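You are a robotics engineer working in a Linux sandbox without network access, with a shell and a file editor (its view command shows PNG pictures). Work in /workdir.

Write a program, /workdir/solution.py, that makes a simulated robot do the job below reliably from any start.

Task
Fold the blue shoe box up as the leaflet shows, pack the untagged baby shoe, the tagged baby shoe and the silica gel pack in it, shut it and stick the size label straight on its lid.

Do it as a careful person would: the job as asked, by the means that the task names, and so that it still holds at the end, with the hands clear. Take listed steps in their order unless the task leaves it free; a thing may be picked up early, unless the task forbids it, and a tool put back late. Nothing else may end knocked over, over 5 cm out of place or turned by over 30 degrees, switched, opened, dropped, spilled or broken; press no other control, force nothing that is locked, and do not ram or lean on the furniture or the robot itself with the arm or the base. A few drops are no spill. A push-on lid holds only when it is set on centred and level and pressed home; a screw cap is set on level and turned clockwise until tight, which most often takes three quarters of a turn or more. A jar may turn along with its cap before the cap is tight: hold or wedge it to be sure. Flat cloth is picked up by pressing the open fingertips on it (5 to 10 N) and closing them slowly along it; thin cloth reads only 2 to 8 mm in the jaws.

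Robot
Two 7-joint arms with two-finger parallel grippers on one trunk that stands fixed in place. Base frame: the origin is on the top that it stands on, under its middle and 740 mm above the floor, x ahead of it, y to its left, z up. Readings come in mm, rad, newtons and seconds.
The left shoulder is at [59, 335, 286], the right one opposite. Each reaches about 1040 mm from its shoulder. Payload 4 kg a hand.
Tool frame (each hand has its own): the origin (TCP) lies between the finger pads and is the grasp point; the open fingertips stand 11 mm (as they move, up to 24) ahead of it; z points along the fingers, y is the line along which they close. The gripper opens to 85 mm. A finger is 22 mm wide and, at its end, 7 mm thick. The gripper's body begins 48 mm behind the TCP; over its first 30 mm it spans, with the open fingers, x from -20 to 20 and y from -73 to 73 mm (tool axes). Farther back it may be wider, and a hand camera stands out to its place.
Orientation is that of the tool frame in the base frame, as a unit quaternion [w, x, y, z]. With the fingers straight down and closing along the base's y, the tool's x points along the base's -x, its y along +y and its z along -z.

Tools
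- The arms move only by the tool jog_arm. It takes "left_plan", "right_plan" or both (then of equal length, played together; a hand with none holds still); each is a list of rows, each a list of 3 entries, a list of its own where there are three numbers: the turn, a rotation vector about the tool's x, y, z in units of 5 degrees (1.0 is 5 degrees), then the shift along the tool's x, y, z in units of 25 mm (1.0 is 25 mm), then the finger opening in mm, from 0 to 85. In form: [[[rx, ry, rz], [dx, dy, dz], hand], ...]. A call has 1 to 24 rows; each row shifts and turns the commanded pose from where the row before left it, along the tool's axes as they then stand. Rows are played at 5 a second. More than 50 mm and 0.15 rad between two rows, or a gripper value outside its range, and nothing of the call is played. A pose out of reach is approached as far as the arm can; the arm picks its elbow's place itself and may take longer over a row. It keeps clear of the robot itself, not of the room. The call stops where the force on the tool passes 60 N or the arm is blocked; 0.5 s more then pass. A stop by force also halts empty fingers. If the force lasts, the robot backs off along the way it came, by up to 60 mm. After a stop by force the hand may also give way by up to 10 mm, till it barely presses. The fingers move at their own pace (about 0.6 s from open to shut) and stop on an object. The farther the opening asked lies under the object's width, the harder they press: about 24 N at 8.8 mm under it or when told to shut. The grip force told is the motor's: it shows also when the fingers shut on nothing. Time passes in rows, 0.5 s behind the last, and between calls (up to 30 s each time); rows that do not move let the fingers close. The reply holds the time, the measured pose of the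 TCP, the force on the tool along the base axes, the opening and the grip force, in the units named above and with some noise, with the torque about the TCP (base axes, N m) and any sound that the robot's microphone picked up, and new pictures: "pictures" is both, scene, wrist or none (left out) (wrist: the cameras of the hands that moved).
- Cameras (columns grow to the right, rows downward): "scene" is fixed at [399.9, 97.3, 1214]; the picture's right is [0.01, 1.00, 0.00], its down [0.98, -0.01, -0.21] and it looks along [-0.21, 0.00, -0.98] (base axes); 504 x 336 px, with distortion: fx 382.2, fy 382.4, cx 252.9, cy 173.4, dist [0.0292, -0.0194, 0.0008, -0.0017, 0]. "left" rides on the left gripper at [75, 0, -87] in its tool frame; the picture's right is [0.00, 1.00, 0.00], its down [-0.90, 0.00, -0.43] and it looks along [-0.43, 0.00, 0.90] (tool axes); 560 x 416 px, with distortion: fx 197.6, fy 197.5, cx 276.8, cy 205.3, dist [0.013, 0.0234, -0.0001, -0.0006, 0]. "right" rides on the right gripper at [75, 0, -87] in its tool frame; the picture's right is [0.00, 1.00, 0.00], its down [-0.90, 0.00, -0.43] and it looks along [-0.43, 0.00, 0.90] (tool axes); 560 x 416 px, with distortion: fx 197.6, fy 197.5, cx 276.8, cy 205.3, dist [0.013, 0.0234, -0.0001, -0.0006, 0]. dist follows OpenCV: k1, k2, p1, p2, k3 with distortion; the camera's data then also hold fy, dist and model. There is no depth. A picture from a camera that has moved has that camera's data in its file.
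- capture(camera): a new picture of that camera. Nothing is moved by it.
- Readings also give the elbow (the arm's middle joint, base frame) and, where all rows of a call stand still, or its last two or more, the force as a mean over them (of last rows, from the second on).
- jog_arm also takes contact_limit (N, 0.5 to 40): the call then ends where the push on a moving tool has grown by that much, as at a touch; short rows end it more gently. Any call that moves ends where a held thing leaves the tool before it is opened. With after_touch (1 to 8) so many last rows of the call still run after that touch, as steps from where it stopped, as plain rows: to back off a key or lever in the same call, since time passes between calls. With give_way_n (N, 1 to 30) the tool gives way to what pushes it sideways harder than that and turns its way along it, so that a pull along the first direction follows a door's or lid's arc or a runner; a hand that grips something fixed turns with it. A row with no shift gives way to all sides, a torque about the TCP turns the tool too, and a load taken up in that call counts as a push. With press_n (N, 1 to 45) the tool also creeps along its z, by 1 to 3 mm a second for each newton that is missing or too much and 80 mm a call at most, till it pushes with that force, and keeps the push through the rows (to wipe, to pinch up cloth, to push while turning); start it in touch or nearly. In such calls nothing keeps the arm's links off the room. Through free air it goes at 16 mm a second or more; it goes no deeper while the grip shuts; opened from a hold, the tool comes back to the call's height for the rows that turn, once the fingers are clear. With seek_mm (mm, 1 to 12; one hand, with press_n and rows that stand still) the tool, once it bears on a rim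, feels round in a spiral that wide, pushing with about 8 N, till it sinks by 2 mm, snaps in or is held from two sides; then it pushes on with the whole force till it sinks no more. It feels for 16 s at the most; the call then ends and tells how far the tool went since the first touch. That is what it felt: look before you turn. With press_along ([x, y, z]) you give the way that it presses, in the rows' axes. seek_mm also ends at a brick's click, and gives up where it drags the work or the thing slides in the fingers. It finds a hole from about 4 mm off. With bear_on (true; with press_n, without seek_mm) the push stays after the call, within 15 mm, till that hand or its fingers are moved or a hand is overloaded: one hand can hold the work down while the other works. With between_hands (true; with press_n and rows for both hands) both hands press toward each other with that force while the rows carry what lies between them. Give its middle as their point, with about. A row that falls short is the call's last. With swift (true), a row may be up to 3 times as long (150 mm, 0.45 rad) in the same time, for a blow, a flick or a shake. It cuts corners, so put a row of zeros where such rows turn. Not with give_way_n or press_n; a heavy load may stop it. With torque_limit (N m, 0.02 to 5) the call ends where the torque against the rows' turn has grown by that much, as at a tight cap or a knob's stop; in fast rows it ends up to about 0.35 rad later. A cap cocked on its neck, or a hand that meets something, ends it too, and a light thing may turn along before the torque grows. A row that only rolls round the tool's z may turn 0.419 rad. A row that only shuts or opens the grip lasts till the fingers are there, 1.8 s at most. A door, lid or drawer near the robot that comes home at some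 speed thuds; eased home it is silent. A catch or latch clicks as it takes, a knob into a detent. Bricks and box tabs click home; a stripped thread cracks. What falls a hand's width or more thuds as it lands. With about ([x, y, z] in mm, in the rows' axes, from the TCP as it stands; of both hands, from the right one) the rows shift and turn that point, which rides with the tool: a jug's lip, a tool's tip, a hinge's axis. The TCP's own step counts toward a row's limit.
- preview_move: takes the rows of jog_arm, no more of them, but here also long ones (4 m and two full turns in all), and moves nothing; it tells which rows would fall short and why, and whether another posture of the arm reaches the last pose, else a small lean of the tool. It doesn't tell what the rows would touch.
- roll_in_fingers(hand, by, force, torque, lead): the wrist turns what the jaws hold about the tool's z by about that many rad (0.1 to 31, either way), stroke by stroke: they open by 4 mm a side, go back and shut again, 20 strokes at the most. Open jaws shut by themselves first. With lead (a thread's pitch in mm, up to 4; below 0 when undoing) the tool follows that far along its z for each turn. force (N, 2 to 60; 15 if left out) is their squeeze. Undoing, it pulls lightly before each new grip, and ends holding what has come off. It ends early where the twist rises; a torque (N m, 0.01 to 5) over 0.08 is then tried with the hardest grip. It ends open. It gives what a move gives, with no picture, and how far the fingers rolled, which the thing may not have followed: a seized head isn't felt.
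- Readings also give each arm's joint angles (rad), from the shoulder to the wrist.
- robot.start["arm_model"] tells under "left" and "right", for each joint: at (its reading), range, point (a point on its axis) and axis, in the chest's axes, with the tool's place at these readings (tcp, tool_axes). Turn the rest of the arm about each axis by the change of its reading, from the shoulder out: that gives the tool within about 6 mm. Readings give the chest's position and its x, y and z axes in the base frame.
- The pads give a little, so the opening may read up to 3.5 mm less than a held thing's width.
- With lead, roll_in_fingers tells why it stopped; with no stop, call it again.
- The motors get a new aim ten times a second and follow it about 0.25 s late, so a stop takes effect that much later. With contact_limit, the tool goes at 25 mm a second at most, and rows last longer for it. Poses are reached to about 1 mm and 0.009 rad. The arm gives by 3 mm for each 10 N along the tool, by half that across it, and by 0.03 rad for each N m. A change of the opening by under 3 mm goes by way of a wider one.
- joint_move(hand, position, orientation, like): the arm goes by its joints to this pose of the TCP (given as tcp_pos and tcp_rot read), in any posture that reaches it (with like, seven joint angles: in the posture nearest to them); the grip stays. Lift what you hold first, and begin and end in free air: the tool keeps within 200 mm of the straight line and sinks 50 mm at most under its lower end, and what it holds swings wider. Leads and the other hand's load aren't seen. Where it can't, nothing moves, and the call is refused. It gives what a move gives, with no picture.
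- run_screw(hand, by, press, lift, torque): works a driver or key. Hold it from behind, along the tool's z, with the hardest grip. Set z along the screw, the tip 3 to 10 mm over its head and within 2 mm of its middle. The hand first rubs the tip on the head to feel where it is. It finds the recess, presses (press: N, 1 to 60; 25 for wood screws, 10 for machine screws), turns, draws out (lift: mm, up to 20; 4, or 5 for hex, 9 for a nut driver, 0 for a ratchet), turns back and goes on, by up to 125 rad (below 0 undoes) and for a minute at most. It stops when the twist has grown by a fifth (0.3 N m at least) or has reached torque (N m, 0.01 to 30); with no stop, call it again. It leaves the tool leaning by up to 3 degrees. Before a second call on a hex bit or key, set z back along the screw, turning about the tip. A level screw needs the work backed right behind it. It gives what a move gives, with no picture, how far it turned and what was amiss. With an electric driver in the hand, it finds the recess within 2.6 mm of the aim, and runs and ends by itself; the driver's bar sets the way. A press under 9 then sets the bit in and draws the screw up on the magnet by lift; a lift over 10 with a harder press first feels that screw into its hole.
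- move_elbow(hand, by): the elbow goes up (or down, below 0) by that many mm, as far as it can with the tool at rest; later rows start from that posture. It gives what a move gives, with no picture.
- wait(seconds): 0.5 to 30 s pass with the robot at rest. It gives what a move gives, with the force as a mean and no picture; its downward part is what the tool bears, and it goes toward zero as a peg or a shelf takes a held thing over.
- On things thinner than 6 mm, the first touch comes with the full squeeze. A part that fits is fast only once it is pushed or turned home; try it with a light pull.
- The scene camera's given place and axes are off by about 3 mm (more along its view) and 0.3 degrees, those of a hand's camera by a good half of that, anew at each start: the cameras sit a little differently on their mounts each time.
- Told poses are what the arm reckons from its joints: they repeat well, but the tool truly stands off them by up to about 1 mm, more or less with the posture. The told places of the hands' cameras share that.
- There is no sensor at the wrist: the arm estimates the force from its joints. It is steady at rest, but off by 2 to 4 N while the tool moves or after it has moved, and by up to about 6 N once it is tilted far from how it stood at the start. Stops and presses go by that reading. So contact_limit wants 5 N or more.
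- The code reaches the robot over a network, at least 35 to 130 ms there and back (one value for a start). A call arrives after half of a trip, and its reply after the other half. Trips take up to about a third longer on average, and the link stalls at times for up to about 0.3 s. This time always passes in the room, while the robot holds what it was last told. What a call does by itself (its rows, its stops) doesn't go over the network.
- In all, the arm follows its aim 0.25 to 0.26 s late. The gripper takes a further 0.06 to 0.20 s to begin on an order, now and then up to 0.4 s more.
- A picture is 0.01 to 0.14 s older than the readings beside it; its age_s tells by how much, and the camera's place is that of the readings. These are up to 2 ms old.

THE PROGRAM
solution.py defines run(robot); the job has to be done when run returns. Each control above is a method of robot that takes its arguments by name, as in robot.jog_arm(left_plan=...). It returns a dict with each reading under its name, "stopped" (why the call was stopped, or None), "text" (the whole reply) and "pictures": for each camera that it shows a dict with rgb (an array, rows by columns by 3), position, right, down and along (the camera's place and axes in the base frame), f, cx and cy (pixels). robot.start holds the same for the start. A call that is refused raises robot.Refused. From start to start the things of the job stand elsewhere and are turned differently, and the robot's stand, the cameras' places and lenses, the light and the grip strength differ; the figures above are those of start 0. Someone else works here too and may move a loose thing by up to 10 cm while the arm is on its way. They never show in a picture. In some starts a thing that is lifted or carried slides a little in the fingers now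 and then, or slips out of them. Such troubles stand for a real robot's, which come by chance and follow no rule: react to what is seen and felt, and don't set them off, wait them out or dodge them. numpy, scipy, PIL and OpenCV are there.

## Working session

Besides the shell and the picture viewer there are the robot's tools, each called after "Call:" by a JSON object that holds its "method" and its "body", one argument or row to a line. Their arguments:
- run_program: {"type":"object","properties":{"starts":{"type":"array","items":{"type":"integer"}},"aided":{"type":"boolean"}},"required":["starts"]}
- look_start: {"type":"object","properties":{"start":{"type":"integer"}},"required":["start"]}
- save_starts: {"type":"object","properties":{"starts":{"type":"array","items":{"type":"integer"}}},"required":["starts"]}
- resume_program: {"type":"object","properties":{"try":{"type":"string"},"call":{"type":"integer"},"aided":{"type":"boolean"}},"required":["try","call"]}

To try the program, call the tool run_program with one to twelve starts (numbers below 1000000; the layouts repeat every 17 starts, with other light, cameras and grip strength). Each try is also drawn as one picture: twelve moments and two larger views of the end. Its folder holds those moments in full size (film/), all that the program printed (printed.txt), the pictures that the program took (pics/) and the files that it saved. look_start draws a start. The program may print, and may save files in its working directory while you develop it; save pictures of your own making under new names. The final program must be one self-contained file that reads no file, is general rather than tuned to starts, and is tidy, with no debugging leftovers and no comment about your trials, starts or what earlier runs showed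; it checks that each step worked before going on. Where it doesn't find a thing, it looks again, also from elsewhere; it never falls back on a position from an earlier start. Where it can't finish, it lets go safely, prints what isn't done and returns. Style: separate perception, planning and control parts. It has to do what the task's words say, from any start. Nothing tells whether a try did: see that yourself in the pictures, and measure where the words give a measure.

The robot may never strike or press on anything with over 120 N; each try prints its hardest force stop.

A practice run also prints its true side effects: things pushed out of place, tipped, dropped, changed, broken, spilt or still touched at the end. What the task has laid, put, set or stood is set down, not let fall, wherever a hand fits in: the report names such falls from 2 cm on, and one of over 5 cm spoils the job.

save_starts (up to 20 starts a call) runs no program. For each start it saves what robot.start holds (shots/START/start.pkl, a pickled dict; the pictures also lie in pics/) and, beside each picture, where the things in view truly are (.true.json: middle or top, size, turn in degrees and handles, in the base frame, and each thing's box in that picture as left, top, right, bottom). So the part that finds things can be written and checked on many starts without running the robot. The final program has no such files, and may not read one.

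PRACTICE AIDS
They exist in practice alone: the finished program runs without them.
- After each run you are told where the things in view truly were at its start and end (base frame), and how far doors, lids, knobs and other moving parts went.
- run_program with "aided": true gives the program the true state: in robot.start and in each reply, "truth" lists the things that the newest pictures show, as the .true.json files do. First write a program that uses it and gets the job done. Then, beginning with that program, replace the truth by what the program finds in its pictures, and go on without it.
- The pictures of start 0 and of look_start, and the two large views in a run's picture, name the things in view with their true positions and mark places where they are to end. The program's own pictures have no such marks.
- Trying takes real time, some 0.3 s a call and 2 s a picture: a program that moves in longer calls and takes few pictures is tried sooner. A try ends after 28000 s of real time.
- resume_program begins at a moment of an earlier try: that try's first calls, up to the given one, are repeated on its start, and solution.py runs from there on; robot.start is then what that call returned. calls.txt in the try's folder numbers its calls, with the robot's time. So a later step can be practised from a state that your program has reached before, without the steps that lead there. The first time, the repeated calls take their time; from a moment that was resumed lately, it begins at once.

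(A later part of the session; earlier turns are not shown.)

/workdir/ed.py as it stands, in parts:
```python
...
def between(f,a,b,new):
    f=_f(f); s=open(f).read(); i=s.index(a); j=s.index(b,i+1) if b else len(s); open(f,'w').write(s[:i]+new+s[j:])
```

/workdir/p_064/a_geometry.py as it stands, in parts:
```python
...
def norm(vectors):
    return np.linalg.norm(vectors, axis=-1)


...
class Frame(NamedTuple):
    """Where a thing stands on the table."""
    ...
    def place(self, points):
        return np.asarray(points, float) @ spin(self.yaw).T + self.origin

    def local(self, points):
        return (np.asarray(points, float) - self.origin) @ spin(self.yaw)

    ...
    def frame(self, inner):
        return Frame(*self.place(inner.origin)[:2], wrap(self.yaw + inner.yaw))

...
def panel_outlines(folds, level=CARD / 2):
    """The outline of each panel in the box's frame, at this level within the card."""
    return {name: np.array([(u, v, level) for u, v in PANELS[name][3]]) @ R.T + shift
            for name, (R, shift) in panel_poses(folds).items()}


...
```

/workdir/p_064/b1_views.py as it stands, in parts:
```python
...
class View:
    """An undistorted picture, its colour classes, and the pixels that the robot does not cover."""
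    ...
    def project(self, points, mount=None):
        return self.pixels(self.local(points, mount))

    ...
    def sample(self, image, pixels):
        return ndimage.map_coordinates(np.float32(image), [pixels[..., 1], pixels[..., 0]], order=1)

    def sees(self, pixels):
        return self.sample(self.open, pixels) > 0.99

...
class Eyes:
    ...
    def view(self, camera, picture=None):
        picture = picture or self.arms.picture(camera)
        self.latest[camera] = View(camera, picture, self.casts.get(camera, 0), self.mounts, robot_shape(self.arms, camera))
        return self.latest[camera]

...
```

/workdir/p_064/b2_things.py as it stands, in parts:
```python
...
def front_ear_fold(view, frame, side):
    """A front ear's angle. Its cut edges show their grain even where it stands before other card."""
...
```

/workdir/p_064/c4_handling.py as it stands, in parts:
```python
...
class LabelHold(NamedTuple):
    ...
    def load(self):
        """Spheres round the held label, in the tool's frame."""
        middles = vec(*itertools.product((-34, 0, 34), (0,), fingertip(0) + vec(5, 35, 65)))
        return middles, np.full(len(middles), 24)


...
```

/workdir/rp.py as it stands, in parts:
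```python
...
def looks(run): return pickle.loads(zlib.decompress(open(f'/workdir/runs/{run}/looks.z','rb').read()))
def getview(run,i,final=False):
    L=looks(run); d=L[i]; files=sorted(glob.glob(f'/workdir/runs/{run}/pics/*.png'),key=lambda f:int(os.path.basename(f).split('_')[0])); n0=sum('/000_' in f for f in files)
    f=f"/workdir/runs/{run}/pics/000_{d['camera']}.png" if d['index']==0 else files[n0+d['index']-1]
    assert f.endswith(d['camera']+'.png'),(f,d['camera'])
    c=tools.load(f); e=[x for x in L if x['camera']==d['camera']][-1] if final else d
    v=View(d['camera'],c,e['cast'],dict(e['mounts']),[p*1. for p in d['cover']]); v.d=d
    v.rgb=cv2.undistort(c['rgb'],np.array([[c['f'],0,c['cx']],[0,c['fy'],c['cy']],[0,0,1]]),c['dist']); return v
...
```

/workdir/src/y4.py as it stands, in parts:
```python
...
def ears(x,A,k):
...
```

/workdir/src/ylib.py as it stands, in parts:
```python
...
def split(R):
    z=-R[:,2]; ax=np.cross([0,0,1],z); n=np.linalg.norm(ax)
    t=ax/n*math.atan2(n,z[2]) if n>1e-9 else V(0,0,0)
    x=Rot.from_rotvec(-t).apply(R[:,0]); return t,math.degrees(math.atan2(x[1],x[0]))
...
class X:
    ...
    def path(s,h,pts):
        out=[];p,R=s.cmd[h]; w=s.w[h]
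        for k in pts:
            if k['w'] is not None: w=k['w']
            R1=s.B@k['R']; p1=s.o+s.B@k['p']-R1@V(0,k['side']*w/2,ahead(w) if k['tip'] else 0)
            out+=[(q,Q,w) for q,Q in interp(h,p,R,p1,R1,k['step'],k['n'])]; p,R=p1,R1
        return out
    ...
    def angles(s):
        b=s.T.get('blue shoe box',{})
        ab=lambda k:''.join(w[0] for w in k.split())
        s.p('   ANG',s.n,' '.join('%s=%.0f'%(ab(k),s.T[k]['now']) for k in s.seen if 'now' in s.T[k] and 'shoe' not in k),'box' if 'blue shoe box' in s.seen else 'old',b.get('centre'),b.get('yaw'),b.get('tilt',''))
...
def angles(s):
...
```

View /workdir/v/a.png

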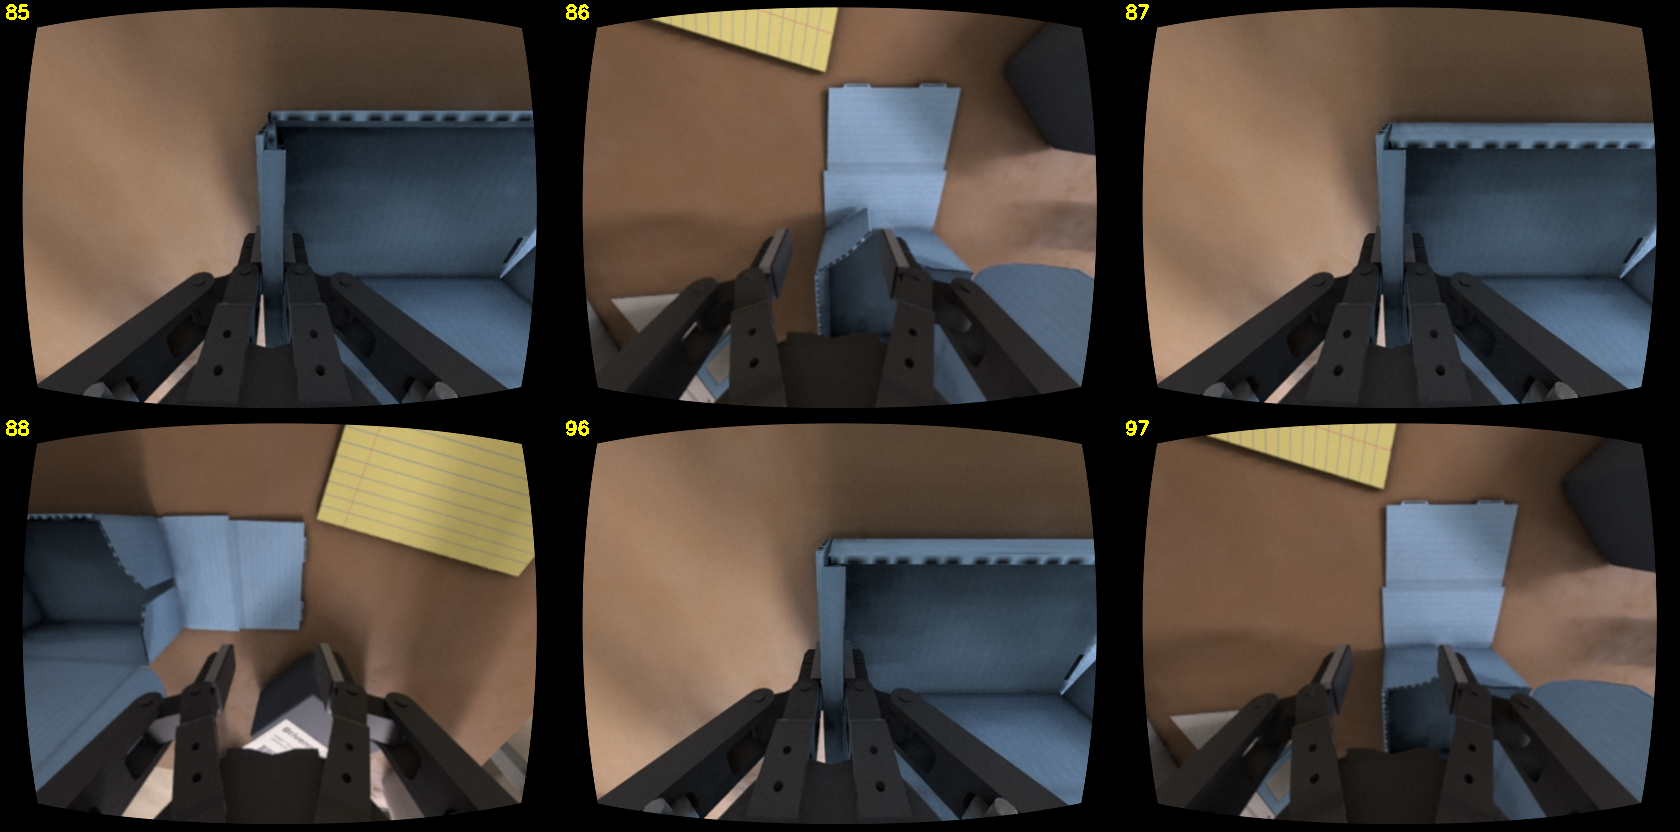

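```bash
cd /workdir; cat dev/addon.py; python - <<'E'
import sys; sys.path.insert(0,"/workdir")
from rp import *
d=looks('064_start31')[88]; print({k:(type(v).__name__) for k,v in d.items()})
E
sed -n 1,125p p/b1_views.py
```

```text
# ---------------- development only ----------------
import pickle, time, traceback, base64, zlib
np.set_printoptions(precision=1, suppress=True, linewidth=220)
class D:
    log=None; T={}; seen=[]; n=0; pics=0; looks=[]; cell=None; t=0
def LOG(*a): print(*a, file=D.log, flush=True)
TN={UNTAGGED:'untagged baby shoe',TAGGED:'tagged baby shoe',GEL:'silica gel pack',LABEL:'size label'}
TF=lambda t:Frame(t['centre'][0],t['centre'][1],t['yaw'])
def ERR(F,T,per=360): return vec(*T.local(F.origin)[:2],(F.yaw-T.yaw+per/2)%per-per/2)
def AB(k): return k if isinstance(k,str) else ('r' if k[1]>0 else 'l')+''.join(w[0] for w in k[0].split())
def true_angles():
    a={}
    for k in D.seen:
        t=D.T[k]
        if 'now' in t and k.startswith('blue shoe box '):
            w=k[14:].split(); s={'left':-1,'right':1}.get(w[0]); r=' '.join(w[1:] if s else w)
            name={'outer wall':'outer','inner wall':'inner','wall top':'top','front wall':'front','back wall':'back'}.get(r,r)
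            name='wing' if 'wing' in name or 'dust' in name or (s and 'flap' in name) else 'flap' if 'flap' in name else name
            a[(name,s) if s else name]=t['now']
    return a
class Proxy:
    def __init__(s,r): s.r=r; s.start=r.start; s.Refused=r.Refused; s.note(r.start)
    def note(s,r):
        if r.get('truth'):
            D.seen=list({*(D.seen if s.__dict__.get('last')=='capture' else []),*(t['name'] for t in r['truth'])})
            for t in r['truth']: D.T[t['name']]=t
    def __getattr__(s,name):
        def call(**k):
            D.n+=1; r=getattr(s.r,name)(**k); s.note(r); s.last=name; D.t=r.get('time_s',D.t)
            if name=='capture': D.pics+=1
            if name=='preview_move':
                if 'short' in r['text']: LOG('   ?',D.n,r['text'][:170].replace('\n',' '))
                return r
            extra=[l for l in r['text'].split('\n') if not l.startswith(('left_','right_','chest','time_s','left joints','right joints','stops so far'))]
            if extra and name!='capture': LOG('   !',D.n,extra)
            return r
        return call
def wrapm(cls,name):
    def deco(f):
        old=getattr(cls,name); setattr(cls,name,lambda self,*a,**k:f(old,self,*a,**k))
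    return deco
@wrapm(Arms,'play')
def _(old,s,paths,*a,**k):
    who=[f for f in traceback.extract_stack() if f.name not in ('_','<lambda>','play','move','work','hold','_move','_travel','travel','approach','travel_alone','both','come_to_dab')][-1]
    trav=any(f.name in('travel','come_to_dab','carry_over_slot') for f in traceback.extract_stack())
    for h,path in paths.items():
        m=reach_margin(h,*stacked(path)); r=np.abs(arm_posture(h,*stacked(path))[2])
        if m.min()<-3 or r.max()>172: LOG('  TIGHT',who.name,'travel'*trav,h,'reach %.0f at %d/%d'%(m.min(),m.argmin(),len(m)),path[m.argmin()].p.round(),vec(*arm_posture(h,path[m.argmin()].p,path[m.argmin()].R)).round(),'roll %.0f at %d'%(r.max(),r.argmax()))
    try: return old(s,paths,*a,**k)
    finally:
        B=spin(D.cell.box.yaw if D.cell.box else 0)
        LOG(' %d t%.0f %s%s %d'%(D.n,D.t,who.name,'>' if trav else '',max(map(len,paths.values()))),*['%s %s'%(h[0],s.told[h].p.round()) +' r%.0f j%.1f/%.1f el%.0f'%(s.roll(h),s.reading[h+'_joint angles'][0]-s.heading(h,s.told[h]),s.reading[h+'_joint angles'][2],norm(s.elbow(h)-model_elbow(h,s.told[h]))) if trav else '%s e%s F%s w%.1f r%.0f'%(h[0],s.lag(h)@B,(s.force(h)@B).round(),s.width(h),s.roll(h)) for h in paths])
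def model_elbow(h,w): a,b=wrist_and_forearm(h,w.p,w.R); return SHOULDER[h]+a-b*FOREARM
@wrapm(Arms,'unwind')
def _(old,s,h,g):
    j=np.round(s.reading[h+'_joint angles'],1); old(s,h,g); LOG('  UNWIND',h,who(),j,np.round(s.reading[h+'_joint angles'],1))
_lies=lies_in_box
def lies_in_box(name,frame,view):
    ok=_lies(name,frame,view); T=D.T.get(TN[name]); LOG('  PACKED#%d'%(len(D.looks)-1),name,ok,T and ERR(TF(T),frame,180 if name==GEL else 360)); return ok
@wrapm(Eyes,'view')
def _(old,s,camera,picture=None):
    v=old(s,camera,picture); c=D.cell
    D.looks.append(dict(camera=camera,index=D.pics if picture is None else 0,call=D.n,cover=[np.float32(p) for p in robot_shape(s.arms,camera)],cast=s.casts.get(camera,0),mounts=dict(s.mounts),
        box=c.box and tuple(c.box),folds=dict(c.folds),things={k:tuple(f) for k,f in c.things.items()},packed={k:tuple(f) for k,f in c.packed.items()},truth=copy.deepcopy(D.T),angles=true_angles(),way=tuple(s.arms.measured(camera,s.arms.width(camera))) if camera in HANDS else None))
    return v
_fit=fit
def fit(*a,**k):
    D.fit=_fit(*a,**k); return D.fit
@wrapm(Cell,'look_at_box')
def _(old,s,doubts={},cameras=HANDS,**kw):
    doubts=doubts or {}; before=s.box; t=time.process_time(); first=len(D.looks); prior=dict(s.folds)
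    try: d=old(s,doubts,cameras,**kw)
    except Trouble:
        if not ASSIST: raise
        d={**{k:0 for k in CREASE_PLAY},**s.folds}; LOG('  LOST')
    D.looks[first].update(doubts=doubts,count=len(D.looks)-first,prior=prior)
    T=D.T.get('blue shoe box'); A=true_angles(); e=ERR(s.box,TF(T)) if T else vec(0,0,0)
    LOG('  LOOK#%d %s moved%s err%s%s q%.2f n%d %.1fs'%(first,who(),ERR(s.box,before),e,'' if 'blue shoe box' in D.seen else '(old)',D.fit.quality,D.fit.support,time.process_time()-t),
        *['%s%s=%.0f/%s'%(AB(k),'?'*(k in doubts),v,'%.0f'%A[k] if k in A else '-') for k,v in d.items() if k in doubts or abs(v)>8 or abs(A.get(k,0))>8], 'tilt%s'%T['tilt'] if T and T['tilt'] else '')
    if ASSIST and T:
        if 'blue shoe box' in D.seen and (norm(e[:2])>3 or abs(e[2])>2): s.box=TF(T); LOG('  ASSIST frame')
        for k in doubts:
            if k in A and abs(A[k]-d[k])>12: d[k]=s.folds[k]=A[k]; LOG('  ASSIST',AB(k))
    return d
def who(): return [f for f in traceback.extract_stack() if f.name not in ('_','<lambda>','who')][-1].name
@wrapm(Cell,'recognise')
def _(old,s,name,views,near):
    ok=old(s,name,views,near); T=D.T.get(TN[name])
    LOG('  SEE#%d'%(len(D.looks)-1),name,ok,ok and (vec(*s.things[name]),T and ERR(s.things[name],TF(T),180 if name==GEL else 360)),T and (T['centre'],T['yaw'],T['tilt']))
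    return ok
@wrapm(Cell,'look_at_front_ear')
def _(old,s,hand,side,doubts={}):
    a=old(s,hand,side,doubts); LOG('  EAR',a,true_angles().get(('front ear',side))); return a
@wrapm(Cell,'expect_unmoved')
def _(old,s,name,hand):
    T=D.T.get(TN[name])
    try: old(s,name,hand)
    except Trouble:
        T=D.T.get(TN[name])
        if not (T and norm(ERR(s.things[name],TF(T))[:2])<6): raise
        LOG('  FALSE ALARM')
    finally: T=D.T.get(TN[name]); LOG('  NEAR#%d'%(len(D.looks)-1),name,'q%.2f n%d'%(D.fit.quality,D.fit.support),ERR(D.fit.frame,s.things[name]),T and ERR(TF(T),s.things[name],180 if name==GEL else 360))
@wrapm(Cell,'look_at_label')
def _(old,s,hand,frame,hold):
    try: r=old(s,hand,frame,hold)
    except Slipped: LOG('  HELD LABEL lost'); raise
    T=D.T.get('size label'); LOG('  HELD#%d'%(len(D.looks)-2),vec(*r),'q%.2f n%d'%(D.fit.quality,D.fit.support),D.fit.details['slope'],T and (ERR(TF(T),frame),T['centre'],T['tilt'])); return r
@wrapm(Cell,'let_go')
def _(old,s,*a):
    import sys; LOG('  TROUBLE',repr(sys.exc_info()[1]),[f.name for f in traceback.extract_tb(sys.exc_info()[2])][1:])
    s.eyes.views((*HANDS,'scene')); LOG('  state#%d'%(len(D.looks)-3),{AB(k):round(v) for k,v in true_angles().items() if abs(v)>4})
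    if not RETRY: raise KeyboardInterrupt
    return old(s,*a)
def logged(name):
    old=globals()[name]
    def f(*a,**k):
        t=time.process_time(); r=old(*a,**k); LOG('  PLAN',name,FMT[name](r),'%.0fs'%(time.process_time()-t)); return r
    globals()[name]=f
FMT={'choose_place':lambda r:(r[0].side,r[1] and vec(*r[1][-1])),'choose_packing':str,'choose_clearing':lambda r:(r[0],{k:o for k,o in r[1].items() if o.action or not o.frame}),'choose_spot':lambda g:(g.cost,g.hand,g.slot),'choose_label_hold':lambda r:(r[0][:],r[1][:],r[2].yaw),'pushers':lambda r:[(h,p['press'][-1].p) for h,p in r.items()]}
for _n in FMT: logged(_n)
def state(job):
    c=job.cell
    return dict(n=D.n,told={h:tuple(w) for h,w in c.arms.told.items()},casts=c.eyes.casts,mounts=c.eyes.mounts,box=c.box and tuple(c.box),folds=c.folds,things={k:tuple(f) for k,f in c.things.items()},packed={k:tuple(f) for k,f in c.packed.items()},
        table=c.table and (c.table.edges,[np.int16(np.minimum(g,250)) for g in c.table.gaps]),job={k:v for k,v in job.__dict__.items() if k not in('robot','cell')},T=D.T)
def restore(job,d):
    c=job.cell; D.n=d['n']; D.T=d['T']; c.arms.told={h:Way(*w) for h,w in d['told'].items()}; c.eyes.casts.update(d['casts']); c.eyes.mounts.update(d['mounts'])
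    c.box=d['box'] and Frame(*d['box']); c.folds=d['folds']; c.things={k:Frame(*f) for k,f in d['things'].items()}; job.__dict__.update(d['job']); c.packed={k:Frame(*f) for k,f in d['packed'].items()}
    if d['table']: c.table=TableMap.__new__(TableMap); c.table.edges=d['table'][0]; c.table.gaps=[g*1. for g in d['table'][1]]
def run(robot):
    D.log=open('log.txt','w'); robot=Proxy(robot); job=Job(robot); D.cell=job.cell; steps=job.steps()
    if STATE: restore(job,pickle.loads(zlib.decompress(base64.b64decode(STATE))))
    try:
        for i,(name,step) in list(enumerate(steps))[FIRST:LAST+1]:
            open('state%d.z'%i,'wb').write(zlib.compress(pickle.dumps(state(job)))); LOG('== %d %s call %d t%.0f'%(i,name,D.n,D.t))
            try: step()
            except (Trouble,robot.Refused) as e:
                print('stopped in',i,name,repr(e)); job.cell.let_go(); return
            T=D.T.get('blue shoe box')
            if T and i==0: LOG('  blank',ERR(job.cell.box,TF(T)),vec(*job.cell.eyes.casts.values())*100)
            if T and i>5: LOG('  INBOX',*['%s %s z%s tilt%s'%(n[:5],ERR(TF(D.T[t]),TF(T)),D.T[t]['foot_top_z'],D.T[t]['tilt']) for n,t in TN.items() if t in D.T and norm(ERR(TF(D.T[t]),TF(T))[:2])<150])
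        open('state%d.z'%(LAST+1),'wb').write(zlib.compress(pickle.dumps(state(job)))); LOG('== END call %d t%.0f'%(D.n,D.t)); print('end')
    except KeyboardInterrupt: print('stopped',i,name)
    except Exception: LOG(traceback.format_exc()); print('crash',i,traceback.format_exc()[-300:])
    finally: open('looks.z','wb').write(zlib.compress(pickle.dumps(D.looks)))
{'camera': 'str', 'index': 'int', 'call': 'int', 'cover': 'list', 'cast': 'float64', 'mounts': 'dict', 'box': 'tuple', 'folds': 'dict', 'things': 'dict', 'packed': 'dict', 'truth': 'dict', 'angles': 'dict', 'way': 'tuple'}

# ======================================================================================
# Perception: pictures and model fitting
# ======================================================================================

CARD_WARMTH = -0.35                         # log(red / blue) of the card where white reads 0
NEAR = 15                                   # nothing nearer to a camera than this is drawn


def brick(x, y, z):
    """The corners of the block between these three pairs of limits."""
    return vec(*itertools.product(x, y, z))


def capsule(one, two, radius):
    ball = vec(*(corner for corner in itertools.product((-1, 0, 1), repeat=3) if any(corner)))
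    ball *= radius / norm(ball)[:, None]
    return np.vstack([one + ball, two + ball])


def hand_shape(way):
    """Convex pieces that cover a gripper."""
    half, tip = way.width / 2, fingertip(way.width)
    pieces = [brick((-38, 38), (-38, 38), (-130, -72)), brick((-18, 18), (-30, 30), (-75, -54))]
    for s in (1, -1):
        pieces += [brick((-12.5, 12.5), (s * (half - 1), s * (half + 9)), (tip - 42, tip + 1)),
                   np.vstack([brick((-15, 15), (s * half, s * (half + 16)), (tip - 32, tip - 32)),
                              brick((-20, 20), (s * (half - 3), s * (half + 28)), (tip - 52, tip - 60)),
                              brick((-20, 20), (s * 4, s * 46), (-78, -78))])]
    return [piece @ way.R.T + way.p for piece in pieces]


def robot_shape(arms, camera):
    """Convex pieces that cover the robot as it stands, for this camera."""
    pieces = [capsule(*rod) for rod in STAND_RODS]
    pieces += [capsule(vec(0, 0, 0), vec(0, 0, 100), 45), brick((-100, 62), (-25, 25), (90, 108))]
    for hand in HANDS:
        way, elbow = arms.measured(hand, np.clip(arms.width(hand), 0, 85)), vec(*arms.reading[hand + '_elbow'])
        wrist = way.drawn_back(WRIST_TO_TCP).p
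        pieces += hand_shape(way) + [capsule(wrist, elbow, 68), capsule(elbow, SHOULDER[hand], 72)]
        if hand != camera:
            pieces += [capsule(way.drawn_back(135).p, wrist, 56)]
            pieces += [block @ way.R.T + way.p for block in (brick((-64, 112), (-26, 26), (-128, -72)),
                                                             brick((20, 88), (-52, 52), (-185, -125)))]
    return pieces


class View:
    """An undistorted picture, its colour classes, and the pixels that the robot does not cover."""

    def __init__(self, camera, picture, cast, mounts, cover):
        self.camera, self.mounts = camera, mounts
        self.position = vec(*picture['position'])
        self.axes = vec(picture['right'], picture['down'], picture['along'])
        self.focal, self.centre = vec(picture['f'], picture['fy']), vec(picture['cx'], picture['cy'])
        lens = np.array([[self.focal[0], 0, self.centre[0]], [0, self.focal[1], self.centre[1]], [0, 0, 1]])
        rgb = cv2.undistort(np.float32(picture['rgb']) + 4, lens, vec(*picture['dist']))
        self.size = rgb.shape[:2]
        self.open = ndimage.binary_erosion(rgb.min(2) > 3.9, iterations=2) & ~self.paint(cover)
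        red, green, blue = np.log(np.maximum(cv2.GaussianBlur(rgb, (0, 0), 0.7), 4)).transpose(2, 0, 1)
        self.warmth, self.light, self.plain = red - blue, (red + green + blue) / 3, green - (red + blue) / 2 < 0.12
        self.colour = self.classes(cast)

    def classes(self, cast):
        """For each colour a picture that is positive inside its class and negative outside."""
        warmth = self.warmth - cast
        wood = (warmth > 0.34) & (warmth < 0.74) & (self.light > 3.4) & self.plain
        table = wood & self.open
        table_warmth, table_light = np.median([warmth[table], self.light[table]], 1) if table.sum() > 500 else (0.5, 4.6)
        light = self.light - table_light
        pale = np.minimum(table_warmth - 0.2 - warmth, warmth + 0.2) / 0.15
        orange, dark = (warmth - table_warmth - 0.22) / 0.3, np.minimum((-0.4 - light) / 0.6, (0.65 - warmth) / 0.2)
        shoe = np.max([orange + 0.2, np.minimum(pale, (warmth + 0.12) / 0.15), (-1.1 - light) / 0.5], 0)
        return {'wood': np.float32(wood) - 0.5, 'orange': orange, 'dark': dark,
                'card': np.minimum((-0.17 - warmth) / 0.25, np.where(self.plain, 2 * (light + 0.8), -0.5)),
                'shoe': ndimage.grey_closing(shoe, 5), 'pale': ndimage.grey_closing(pale, 5),
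                'white': np.minimum(np.minimum(0.25 - warmth, warmth + 0.2) / 0.15, (light - 0.05) / 0.3),
                'grey': np.minimum(np.minimum(0.2 - warmth, warmth + 0.25) / 0.15, (0.05 - light) / 0.3)}

    def without(self, pieces):
        """The same view with these pieces covered too."""
        view = copy.copy(self)
        view.open = self.open & ~self.paint(pieces)
        return view

    def local(self, points, mount=None):
        """Points in the camera's frame; a mount is a small shift (mm) and turn (degrees) of the camera."""
        mount = self.mounts.get(self.camera, np.zeros(6)) if mount is None else mount
        points = (points - self.position) @ self.axes.T - mount[:3]
        return points + np.cross(points, np.radians(mount[3:]))

    def pixels(self, local):
        return np.where(local[..., 2:] >= NEAR - 1, local[..., :2] / np.maximum(local[..., 2:], 1), 1e3) \
            * self.focal + self.centre

    def project(self, points, mount=None):
        return self.pixels(self.local(points, mount))

    def paint(self, pieces):
        """The pixels that these convex pieces cover."""
        image = np.zeros(self.size, np.uint8)
        ends = np.cumsum([len(piece) for piece in pieces])
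        for local in np.split(self.local(np.vstack(pieces)), ends[:-1]) if pieces else ():
            if local[:, 2].min() < NEAR:
                ahead, behind = local[local[:, 2] > NEAR], local[local[:, 2] <= NEAR][:, None]
                cuts = ahead + (behind - ahead) * (NEAR - ahead[:, 2:]) / (behind - ahead)[..., 2:]
                local = np.vstack([ahead, cuts.reshape(-1, 3)])
            if len(local):
                cv2.fillConvexPoly(image, cv2.convexHull(np.int32(self.pixels(local) * 8)), 1, shift=3)
        return image > 0

    def sample(self, image, pixels):
        return ndimage.map_coordinates(np.float32(image), [pixels[..., 1], pixels[..., 0]], order=1)

    def sees(self, pixels):
        return self.sample(self.open, pixels) > 0.99

    def agreement(self, pieces, colour):
        """The number of pixels of this colour that the pieces cover, less those of other colours."""
        return np.clip(self.colour[colour][self.paint(pieces) & self.open] * 4, -1, 1).sum()

    def share(self, points, colour):
        """Which share of these points has the colour, or None if they are hidden."""
        pixels = self.project(points)
        seen = self.sees(pixels)
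```

```bash
cd /workdir; cat > /tmp/eards.py <<'E'
import sys,re; sys.path.insert(0,"/workdir")
from rp import *
out=[]
for run in sorted(os.listdir('runs')):
    if not re.match(r'0(5[5-9]|6)',run) or not os.path.exists(f'runs/{run}/looks.z') or not os.path.exists(f'runs/{run}/log.txt'): continue
    lines=open(f'runs/{run}/log.txt').read().split('\n')
    try: L=looks(run)
    except Exception as e: print(run,e); continue
    for n,l in enumerate(lines):
        m=re.match(r'\s+LOOK#(\d+) look_at_front_ear',l)
        if not m: continue
        ear=next((x for x in lines[n+1:n+4] if x.strip().startswith('EAR')),None)
        if not ear: continue
        prev=next(x for x in lines[n-1::-1] if ' fold_ears' in x and 'LOOK' not in x and 'TIGHT' not in x)
        hand={'l':'left','r':'right'}[prev.split()[4]]
        i=int(m.group(1)); j=i+(hand=='right')
        nxt=next((d for d in L[i+2:] if d['call']>L[i+1]['call']+1),L[-1])
        box=Frame(*nxt['box'])
        try: v=getview(run,j)
        except Exception as e: print(run,j,'no view'); continue
        side=1 if box.local(L[j]['way'][0])[0]>0 else -1
        t=ear.split()[2]; final='fold_ears>' in prev
        v.d=None; v.colour={'card':np.float16(v.colour['card'])}; v.warmth=v.plain=None
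        out.append(dict(run=run,i=j,view=v,box=tuple(box),side=side,old=int(ear.split()[1]),true=None if t=='None' else float(t),final=final))
print(len(out))
pickle.dump([{**d,'view':d['view'].__dict__} for d in out],open('/tmp/ears.pkl','wb'))
E
python /tmp/eards.py
```

```text
196
```

```bash
cd /workdir; cat > /tmp/eart.py <<'E'
import sys,re; sys.path.insert(0,"/workdir")
from rp import *
S=pickle.load(open('/tmp/ears.pkl','rb'))
for d in S:
    v=View.__new__(View); v.__dict__=d['view']; d['view']=v
def scores(view,frame,side,mode):
    grain = cv2.GaussianBlur(np.abs(view.light - cv2.GaussianBlur(view.light, (0, 0), 2)), (0, 0), 1.2)
    def evidence(angles):
        corners = frame.place(panel_outlines({'front': angles[0], ('front ear', side): angles[1]})['front ear', side])
        if mode==0:
            pixels = view.project(np.vstack([np.linspace(corners[4], corners[3], 12)[2:], np.linspace(corners[3], corners[2], 9)]))
            return (np.minimum(view.sample(grain, pixels), 0.2) * view.sees(pixels)).mean()
        total=[]
        for a,b in ((corners[4],corners[3]),(corners[3],corners[2])):
            n=int(norm(b-a)/0.7)
            pixels=view.project(np.linspace(a,b,n)); line=view.sample(view.light,pixels)
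            rip=np.abs(line-ndimage.gaussian_filter1d(line,4))
            total.append(np.minimum(rip,0.1)*view.sees(pixels))
        return np.concatenate(total).mean()
    A=range(-15,104,4)
    return np.array(A),np.array([max(evidence((f,a)) for f in (range(74,97,2) if mode<2 else range(74,97,1))) for a in A])
def job(k):
    d=S[k]; r=[]
    for mode in (0,1,2):
        A,s=scores(d['view'],Frame(*d['box']),d['side'],mode)
        t=d['true'] if d['true'] is not None else 85
        near=np.abs(A-t)<13
        r.append((A[s.argmax()],s[near].max(),s[np.abs(A-t)>25].max()))
    return r
from multiprocessing import Pool
with Pool(8) as p: R=p.map(job,range(len(S)))
for m in range(3):
    ratio=np.array([r[m][1]/r[m][2] for r in R]); print(m,np.sort(ratio)[[0,3,6,10,15,20,30,50,100]].round(2).tolist())
for d,r in zip(S,R):
    if min(x[1]/x[2] for x in r)<1.15: print(d['run'],d['i'],d['true'],d['old'],[(a,round(b,3),round(c,3)) for a,b,c in r])
E
nproc; time python /tmp/eart.py 2>&1 | sed 's/np.int64//g;s/np.float[0-9]*//g'
```

```text
2
0 [0.7300000190734863, 0.7599999904632568, 0.8100000023841858, 0.8600000143051147, 0.8799999952316284, 1.3700000047683716, 1.5199999809265137, 1.7999999523162842, 2.4100000858306885]
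1 [1.649999976158142, 1.7599999904632568, 1.840000033378601, 1.8899999856948853, 1.9900000095367432, 2.0399999618530273, 2.2100000381469727, 2.380000114440918, 2.690000057220459]
2 [1.659999966621399, 1.7799999713897705, 1.809999942779541, 1.8899999856948853, 1.9900000095367432, 2.059999942779541, 2.180000066757202, 2.369999885559082, 2.700000047683716]
064_start31 88 None 1 [((1), (0.085), (0.1)), ((85), (0.076), (0.035)), ((85), (0.077), (0.036))]
064_start31 97 84.2 1 [((1), (0.083), (0.092)), ((85), (0.062), (0.031)), ((85), (0.062), (0.031))]
064_start31 99 84.2 1 [((1), (0.076), (0.096)), ((85), (0.058), (0.031)), ((85), (0.058), (0.033))]
064_start31 101 84.2 1 [((1), (0.075), (0.093)), ((85), (0.057), (0.032)), ((85), (0.057), (0.032))]
064_start31 103 None 1 [((1), (0.083), (0.096)), ((85), (0.075), (0.034)), ((85), (0.075), (0.034))]
064_start31 112 87.5 1 [((1), (0.088), (0.091)), ((85), (0.062), (0.031)), ((85), (0.063), (0.031))]
064_start31 114 87.5 1 [((1), (0.082), (0.093)), ((85), (0.061), (0.032)), ((85), (0.061), (0.032))]
064_start31 116 87.5 1 [((1), (0.084), (0.097)), ((85), (0.06), (0.032)), ((85), (0.06), (0.032))]
064_start31 118 None 1 [((1), (0.087), (0.109)), ((89), (0.078), (0.035)), ((89), (0.078), (0.037))]
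064_start48 67 None 1 [((1), (0.101), (0.118)), ((81), (0.08), (0.038)), ((81), (0.08), (0.038))]
064_start48 76 83.9 5 [((5), (0.08), (0.106)), ((81), (0.064), (0.033)), ((81), (0.064), (0.033))]
064_start48 78 83.9 5 [((5), (0.081), (0.111)), ((81), (0.065), (0.035)), ((81), (0.066), (0.035))]
064_start48 80 83.9 5 [((5), (0.078), (0.103)), ((81), (0.064), (0.034)), ((81), (0.064), (0.034))]
064_start48 82 None 1 [((1), (0.099), (0.114)), ((85), (0.082), (0.036)), ((85), (0.082), (0.036))]
064_start48 91 87.8 1 [((1), (0.086), (0.106)), ((85), (0.062), (0.037)), ((85), (0.062), (0.037))]
064_start48 93 87.8 1 [((1), (0.079), (0.103)), ((85), (0.061), (0.033)), ((85), (0.061), (0.033))]
064_start48 95 87.8 5 [((5), (0.086), (0.104)), ((85), (0.06), (0.034)), ((85), (0.061), (0.034))]
064_start48 97 None 1 [((1), (0.101), (0.116)), ((89), (0.079), (0.036)), ((89), (0.079), (0.036))]
real	2m15.802s
user	4m24.018s
sys	0m0.995s
```

```bash
cd /workdir; python - <<'E'
from ed import *
between('b2','def front_ear_fold','def thing_shape','''def front_ear_fold(view, frame, side):
    """A front ear's angle. The flutes show as a ripple along its cut edges, even where it stands before other card."""
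    def ripple(one, two):
        pixels = view.project(np.linspace(one, two, int(norm(two - one) / 0.7)))
        light = view.sample(view.light, pixels)
        return np.minimum(np.abs(light - ndimage.gaussian_filter1d(light, 4)), 0.1) * view.sees(pixels)

    def evidence(angles):
        corners = frame.place(panel_outlines({'front': angles[0], ('front ear', side): angles[1]})['front ear', side])
        return np.concatenate([ripple(corners[4], corners[3]), ripple(corners[3], corners[2])]).mean()

    return max(itertools.product(range(74, 97, 2), range(-15, 104, 4)), key=evidence)[1]


''')
E
sed -n 120,140p p/b2_things.py; cat p/c3_places.py; grep -H "PLAN choose_place" runs/064*/log.txt | sed 's/runs.064_//;s/.log.txt//'
```

```text
def front_ear_fold(view, frame, side):
    """A front ear's angle. The flutes show as a ripple along its cut edges, even where it stands before other card."""
    def ripple(one, two):
        pixels = view.project(np.linspace(one, two, int(norm(two - one) / 0.7)))
        light = view.sample(view.light, pixels)
        return np.minimum(np.abs(light - ndimage.gaussian_filter1d(light, 4)), 0.1) * view.sees(pixels)

    def evidence(angles):
        corners = frame.place(panel_outlines({'front': angles[0], ('front ear', side): angles[1]})['front ear', side])
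        return np.concatenate([ripple(corners[4], corners[3]), ripple(corners[3], corners[2])]).mean()

    return max(itertools.product(range(74, 97, 2), range(-15, 104, 4)), key=evidence)[1]


def thing_shape(name, frame):
    """Convex pieces that cover a thing generously."""
    return [frame.place(brick(*zip(-vec(*size) / 2 - 10, vec(*size) / 2 + 10)) + middle) for middle, size in thing_blocks(name)]



# ======================================================================================
# Planning: where the box stands for each stretch of the job
# ======================================================================================

def hand_on(frame, side):
    return 'left' if side * sin(frame.yaw) > 0 else 'right'


def short(wanted, margin):
    return max(0., wanted - margin)


def lack(weight, wanted, margin):
    return weight * short(wanted, margin) if margin > -25 else math.inf


def arm_margin(hand, p, R):
    """How well an arm reaches all these poses, the last joint's range included."""
    return min(reach_margin(hand, p, R).min(), 2 * (172 - np.abs(arm_posture(hand, p, R)[2]).max()))


def awkwardness(hand, ways, solids, clear=12):
    """A cost for waypoints near the limits of the arm or near solids."""
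    return short(25, arm_margin(hand, *stacked(ways))) + 3 * short(clear, solids.clearance(*hand_cloud(ways)))


class Stretch:
    """What some scripts need of the box's place: reach, room, and the table under the points they press on.

    At the points in `brinks` a finger works beside the card, on the table or beyond it, but not at its edge.
    """

    def __init__(self, side, scripts, states, feet, brinks=()):
        self.side = side
        self.feet, self.brinks = (vec(*((u * side, v, 0) for u, v in points)).reshape(-1, 3) for points in (feet, brinks))
        ways, self.pairs = {1: [], -1: []}, []
        for worker, script in scripts:
            work, hold = ([on_side(worker, way) for way in run] for run in script.ways())
            for own, run in ((worker, work), (-worker, hold)):
                ways[own] += in_rows(run[0], run) if run else []
            if hold:
                self.pairs += [{worker: one, -worker: two} for one, two in [(work[0], hold[0]), *itertools.product(work[::5], hold[2:3])]]
        self.poses = {own: stacked(run) for own, run in ways.items()}
        self.hands = thinned(*hand_cloud(ways[1] + ways[-1]))
        self.box = box_cloud(states)

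    def costs(self, frame, table):
        """What the table and the robot itself make a place cost, the cheapest to reckon first."""
        yield lack(2, 30, table.inside(frame.place(self.feet)).min())
        yield sum(2 * short(30, abs(inside + 4)) for inside in table.inside(frame.place(self.brinks)))
        for own, (p, R) in self.poses.items():
            margin = arm_margin(hand_on(frame, own), frame.place(p), spin(frame.yaw) @ R)
            yield lack(1, 25, margin) + 3 * short(-9, margin)
        yield self.crowding(frame, STAND, self.box[self.box[:, 2] > 10])
        yield self.crowding(frame, Solids(clutter=table), self.box, trust=0.65)
        gap = min((gap_between({hand_on(frame, own): [frame.way(way)] for own, way in pair.items()}) for pair in self.pairs), default=50)
        yield short(25, gap) + 4 * short(-5, gap)

    def crowding(self, frame, solids, box, trust=1.):
        """Solids that may be thought larger than they are up where the hands pass are trusted less."""
        to_box = solids.clearance(frame.place(box))
        to_hands = 15 - trust * short(15, solids.clearance(frame.place(self.hands[0]), self.hands[1]))
        return lack(3, 20, to_box) + lack(3, 15, to_hands) + 5 * max(short(8, to_box), short(0, to_hands))


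def first_stretch(side):
    return Stretch(side, [(side, front_wall_script()), (-side, back_wall_script()), (side, ears_script(True)),
                          (side, side_wall_script())],
                   [{'front': 86, 'back': angle} for angle in (0, 8, 16, 25, 40, 60, 85)],
                   [(-22, 10), (WALL_MIDDLE, -5), (-180, 90), (250, 35)], [(45, -141.5)])


def second_stretch(side):
    holding = Script({'hold': [wall_grip(z, 30, 0) for z in (55, 130)]})
    return Stretch(side, [(side, ears_script(False)), (side, side_wall_script()), (-side, holding)],
                   [{**WALLS_UP, **side_folded(-side)}], [(WALL_MIDDLE, -5), (-WALL_MIDDLE, -5), (250, 35)])


def last_stretch(side):
    inside = Script({'in': [tips_at((u, 0, 40), down(OUT), 22) for u in (-70, 70)]})
    return Stretch(side, [(side, lid_script()), (-side, flap_script()), (side, wing_script()), (-side, wing_script()),
                          (side, inside), (-side, inside)], [OPEN_BOX], [(108, -40), (-108, -40)])


def frames_along(corners):
    path = []
    for one, two in zip(corners, corners[1:]):
        steps = math.ceil(one.distance(two) / 20)
        path += [one.toward(two, (i + 1) / steps) for i in range(steps)]
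    return path


def slide_path(start, goal, cloud, room):
    """How much room is missing on the roomiest of a few ways to slide the box, and its frames."""
    wanted = min(15, room.clearance(start.place(cloud)) - 2)
    best = (math.inf, None)
    for corners in ((start, goal), (start, goal._replace(yaw=start.yaw), goal), (start, start._replace(x=goal.x), goal),
                    (start, start._replace(y=goal.y), goal), (start, start._replace(yaw=goal.yaw), goal)):
        path = frames_along(corners)
        missing = short(wanted, min((room.clearance(frame.place(cloud)) for frame in path), default=wanted))
        best = min(best, (missing, path), key=by_cost)
        if missing == 0:
            break
    return best


TIGHT = 150                                 # from this cost on, the best place is sought more finely


class Placing(NamedTuple):
    """A stretch, the frames through which the box is slid for it, and what is done with each thing beforehand."""
    stretch: Stretch
    path: list
    options: dict


class Option(NamedTuple):
    """A thing is left, or moved by some action. Its frame is then this one, or None if it is set aside."""
    effort: float
    frame: object
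    action: object = None


def staying(things):
    return {name: [Option(0, frame)] for name, frame in things.items()}


def room_amid(things, table):
    return sum((thing_solids(name, frame) for name, frame in things.items() if frame), Solids(clutter=table))


def choose_place(stretches, box, folds, table, options):
    """The best placing for one of the stretches, given the options for each thing on the table."""
    def cost_of(stretch, place, name, option):
        return option.effort + (stretch.crowding(place, thing_solids(name, option.frame), stretch.box) if option.frame else 0)

    def improved(least, best, places, stretches):
        for place, stretch in itertools.product(sorted(places, key=box.distance), stretches):
            cost, chosen = box.distance(place) / 25 + 10 * (place is not box), {}
            for more in stretch.costs(place, table):
                cost += more
                if cost >= least:
                    break
            for name, each in options.items():
                if cost < least:
                    more, chosen[name] = min(((cost_of(stretch, place, name, option), option) for option in each), key=by_cost)
                    cost += more
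            if cost < least:
                room = room_amid({name: option.frame for name, option in chosen.items()}, table)
                missing, path = slide_path(box, place, cloud, room)
                if missing < 12 and cost + 3 * missing < least:
                    least, best = cost + 3 * missing, Placing(stretch, path, chosen)
        return least, best

    cloud = box_cloud([folds])
    grid = itertools.product(range(250, 640, 15), range(-400, 401, 25), range(-60, 61, 10))
    least, best = improved(1000, None, [box] + [Frame(x, y, wrap(10 * round(box.yaw / 10) + turn)) for x, y, turn in grid], stretches)
    if best is None:
        raise Trouble('there is no place where both arms can work on the box')
    if least > TIGHT and best.path:
        grid = itertools.product(range(-25, 26, 5), range(-24, 25, 6), range(-9, 10, 3))
        least, best = improved(least, best, [Frame(*vec(*best.path[-1]) + shift) for shift in grid], [best.stretch])
    return best


BLANK_MIDDLE, BLANK_RADIUS = Frame(0, 63, 0), 292       # the circle round the flat blank
FACING = 90                                             # the box's yaw with its lid toward the robot


def faces_away(box):
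    return abs(wrap(box.yaw - FACING)) > 75


def choose_pivot(box, table, things):
    """The point about which the blank is best turned round."""
    def cost(point):
        gaps = {name: thing_solids(name, frame).clearance(point[None]) for name, frame in things.items()}
        return (norm(point - box.frame(BLANK_MIDDLE).origin) / 25 + short(150, table.inside(point))
                + 3 * short(BLANK_RADIUS + 15, min(gaps.pop(LABEL), table.to_clutter(point[None])[0]))
                + sum(min(30, 3 * short(BLANK_RADIUS + 15, gap)) for gap in gaps.values()))

    return min((vec(x, y, 0) for x in range(220, 460, 10) for y in range(-350, 351, 10)), key=cost)


def turning_path(box, pivot):
    """The frames through which the blank's middle is brought to the pivot and its lid turned toward the robot."""
    middle = box.frame(BLANK_MIDDLE)
    path = frames_along((middle, Frame(*pivot[:2], box.yaw), Frame(*pivot[:2], FACING)))
    return [frame.frame(BLANK_MIDDLE.inverse()) for frame in path]


def pushers(path, room):
    """For each hand, the waypoints (box's frame) with which the flat blank is best pressed and slid along a path."""
    def ranked(hand, side):
        choices = []
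        for (u, v), camera, tilt in itertools.product(((140, 10), (90, 20), (30, 20), (70, 105), (60, 200)),
                                                      (FRONT, OUT, BACK), (0, 15, -15, 28, -28)):
            R = lean(FRONT, tilt) @ down(camera)
            press = {name: [on_side(side, way) for way in run] for name, run in pressing((u, v), R, 3 - tip_corner(R)).items()}
            low = [frame.way(press['press'][-1]) for frame in path]
            ways = low + [frame.way(press['start'][0]) for frame in (path[0], path[-1])]
            cost = (140 - u) / 20 + abs(tilt) / 3 + abs(camera - FRONT) / 60 + awkwardness(hand, ways, room + STAND, 15) \
                + short(25, room.clutter.inside(stacked(low)[0]).min())
            choices.append((cost, press))
        return sorted(choices, key=by_cost)[:15]

    def cost(pair):
        ends = [[frame.way(press['press'][-1]) for _, press in pair] for frame in (path[0], path[-1])]
        gap = min(gap_between({'left': [left], 'right': [right]}) for left, right in ends)
        crossed = max(right.p[1] - left.p[1] for left, right in ends)
        return (pair[0][0] + pair[1][0] + 1.5 * short(60, gap) + 2 * short(20, gap) + short(crossed, -40) / 3
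                + short(260, norm(ends[0][0].p - ends[0][1].p)) / 12)

    pairs = [pair for side in (1, -1) for pair in itertools.product(ranked('left', side), ranked('right', -side))]
    return dict(zip(HANDS, (press for _, press in min(pairs, key=cost))))
start18:  PLAN choose_place (-1, array([ 475., -175.,  120.])) 9s
start18:  PLAN choose_place (-1, array([ 475., -175.,  120.])) 5s
start18:  PLAN choose_place (1, array([ 475., -175.,  110.])) 0s
start18:  PLAN choose_place (-1, array([ 310., -250.,  130.])) 4s
start31:  PLAN choose_place (1, array([375., 181.,  97.])) 13s
start31:  PLAN choose_place (1, array([375., 181.,  97.])) 14s
start31:  PLAN choose_place (-1, []) 0s
start35:  PLAN choose_place (-1, array([ 475., -175.,  120.])) 7s
start35:  PLAN choose_place (-1, array([ 475., -175.,  120.])) 6s
start35:  PLAN choose_place (1, array([ 475., -175.,  110.])) 0s
start35:  PLAN choose_place (-1, array([ 310., -250.,  130.])) 3s
start39:  PLAN choose_place (1, array([415., 125.,  80.])) 6s
start39:  PLAN choose_place (1, array([415., 125.,  80.])) 3s
start39:  PLAN choose_place (-1, []) 0s
start39:  PLAN choose_place (1, array([295., 125.,  80.])) 2s
start40:  PLAN choose_place (1, array([415., 175.,  90.])) 4s
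start40:  PLAN choose_place (1, array([415., 175.,  90.])) 3s
start40:  PLAN choose_place (-1, array([400., 200.,  90.])) 0s
start40:  PLAN choose_place (1, array([310., 250.,  50.])) 2s
start42:  PLAN choose_place (1, array([415., 125.,  80.])) 3s
start42:  PLAN choose_place (1, array([415., 125.,  80.])) 2s
start42:  PLAN choose_place (-1, []) 0s
start42:  PLAN choose_place (1, array([295., 125.,  80.])) 3s
start44:  PLAN choose_place (-1, array([ 400., -125.,  100.])) 7s
start44:  PLAN choose_place (-1, array([ 400., -125.,  100.])) 5s
start44:  PLAN choose_place (1, []) 0s
start44:  PLAN choose_place (-1, array([ 295., -125.,  100.])) 2s
start45:  PLAN choose_place (-1, array([ 370., -175.,   90.])) 2s
start45:  PLAN choose_place (-1, array([ 370., -175.,   90.])) 2s
start45:  PLAN choose_place (1, array([ 355., -175.,   90.])) 0s
start45:  PLAN choose_place (-1, array([ 295., -125.,  100.])) 2s
start46:  PLAN choose_place (1, array([415.,  25.,  90.])) 6s
start46:  PLAN choose_place (1, array([415.,  25.,  90.])) 3s
start46:  PLAN choose_place (-1, []) 0s
start46:  PLAN choose_place (1, array([295., 125.,  80.])) 2s
start47:  PLAN choose_place (-1, array([ 415., -125.,  100.])) 3s
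start47:  PLAN choose_place (-1, array([ 415., -125.,  100.])) 3s
start47:  PLAN choose_place (1, []) 0s
start47:  PLAN choose_place (-1, array([ 295., -125.,  100.])) 2s
start48:  PLAN choose_place (1, array([375., 187.,  96.])) 13s
start48:  PLAN choose_place (1, array([370., 175.,  97.])) 14s
start48:  PLAN choose_place (-1, []) 0s
start66:  PLAN choose_place (-1, array([ 415., -150.,   90.])) 2s
start66:  PLAN choose_place (-1, array([ 415., -150.,   90.])) 2s
start66:  PLAN choose_place (1, []) 0s
start66:  PLAN choose_place (-1, array([ 310., -250.,  130.])) 2s
```

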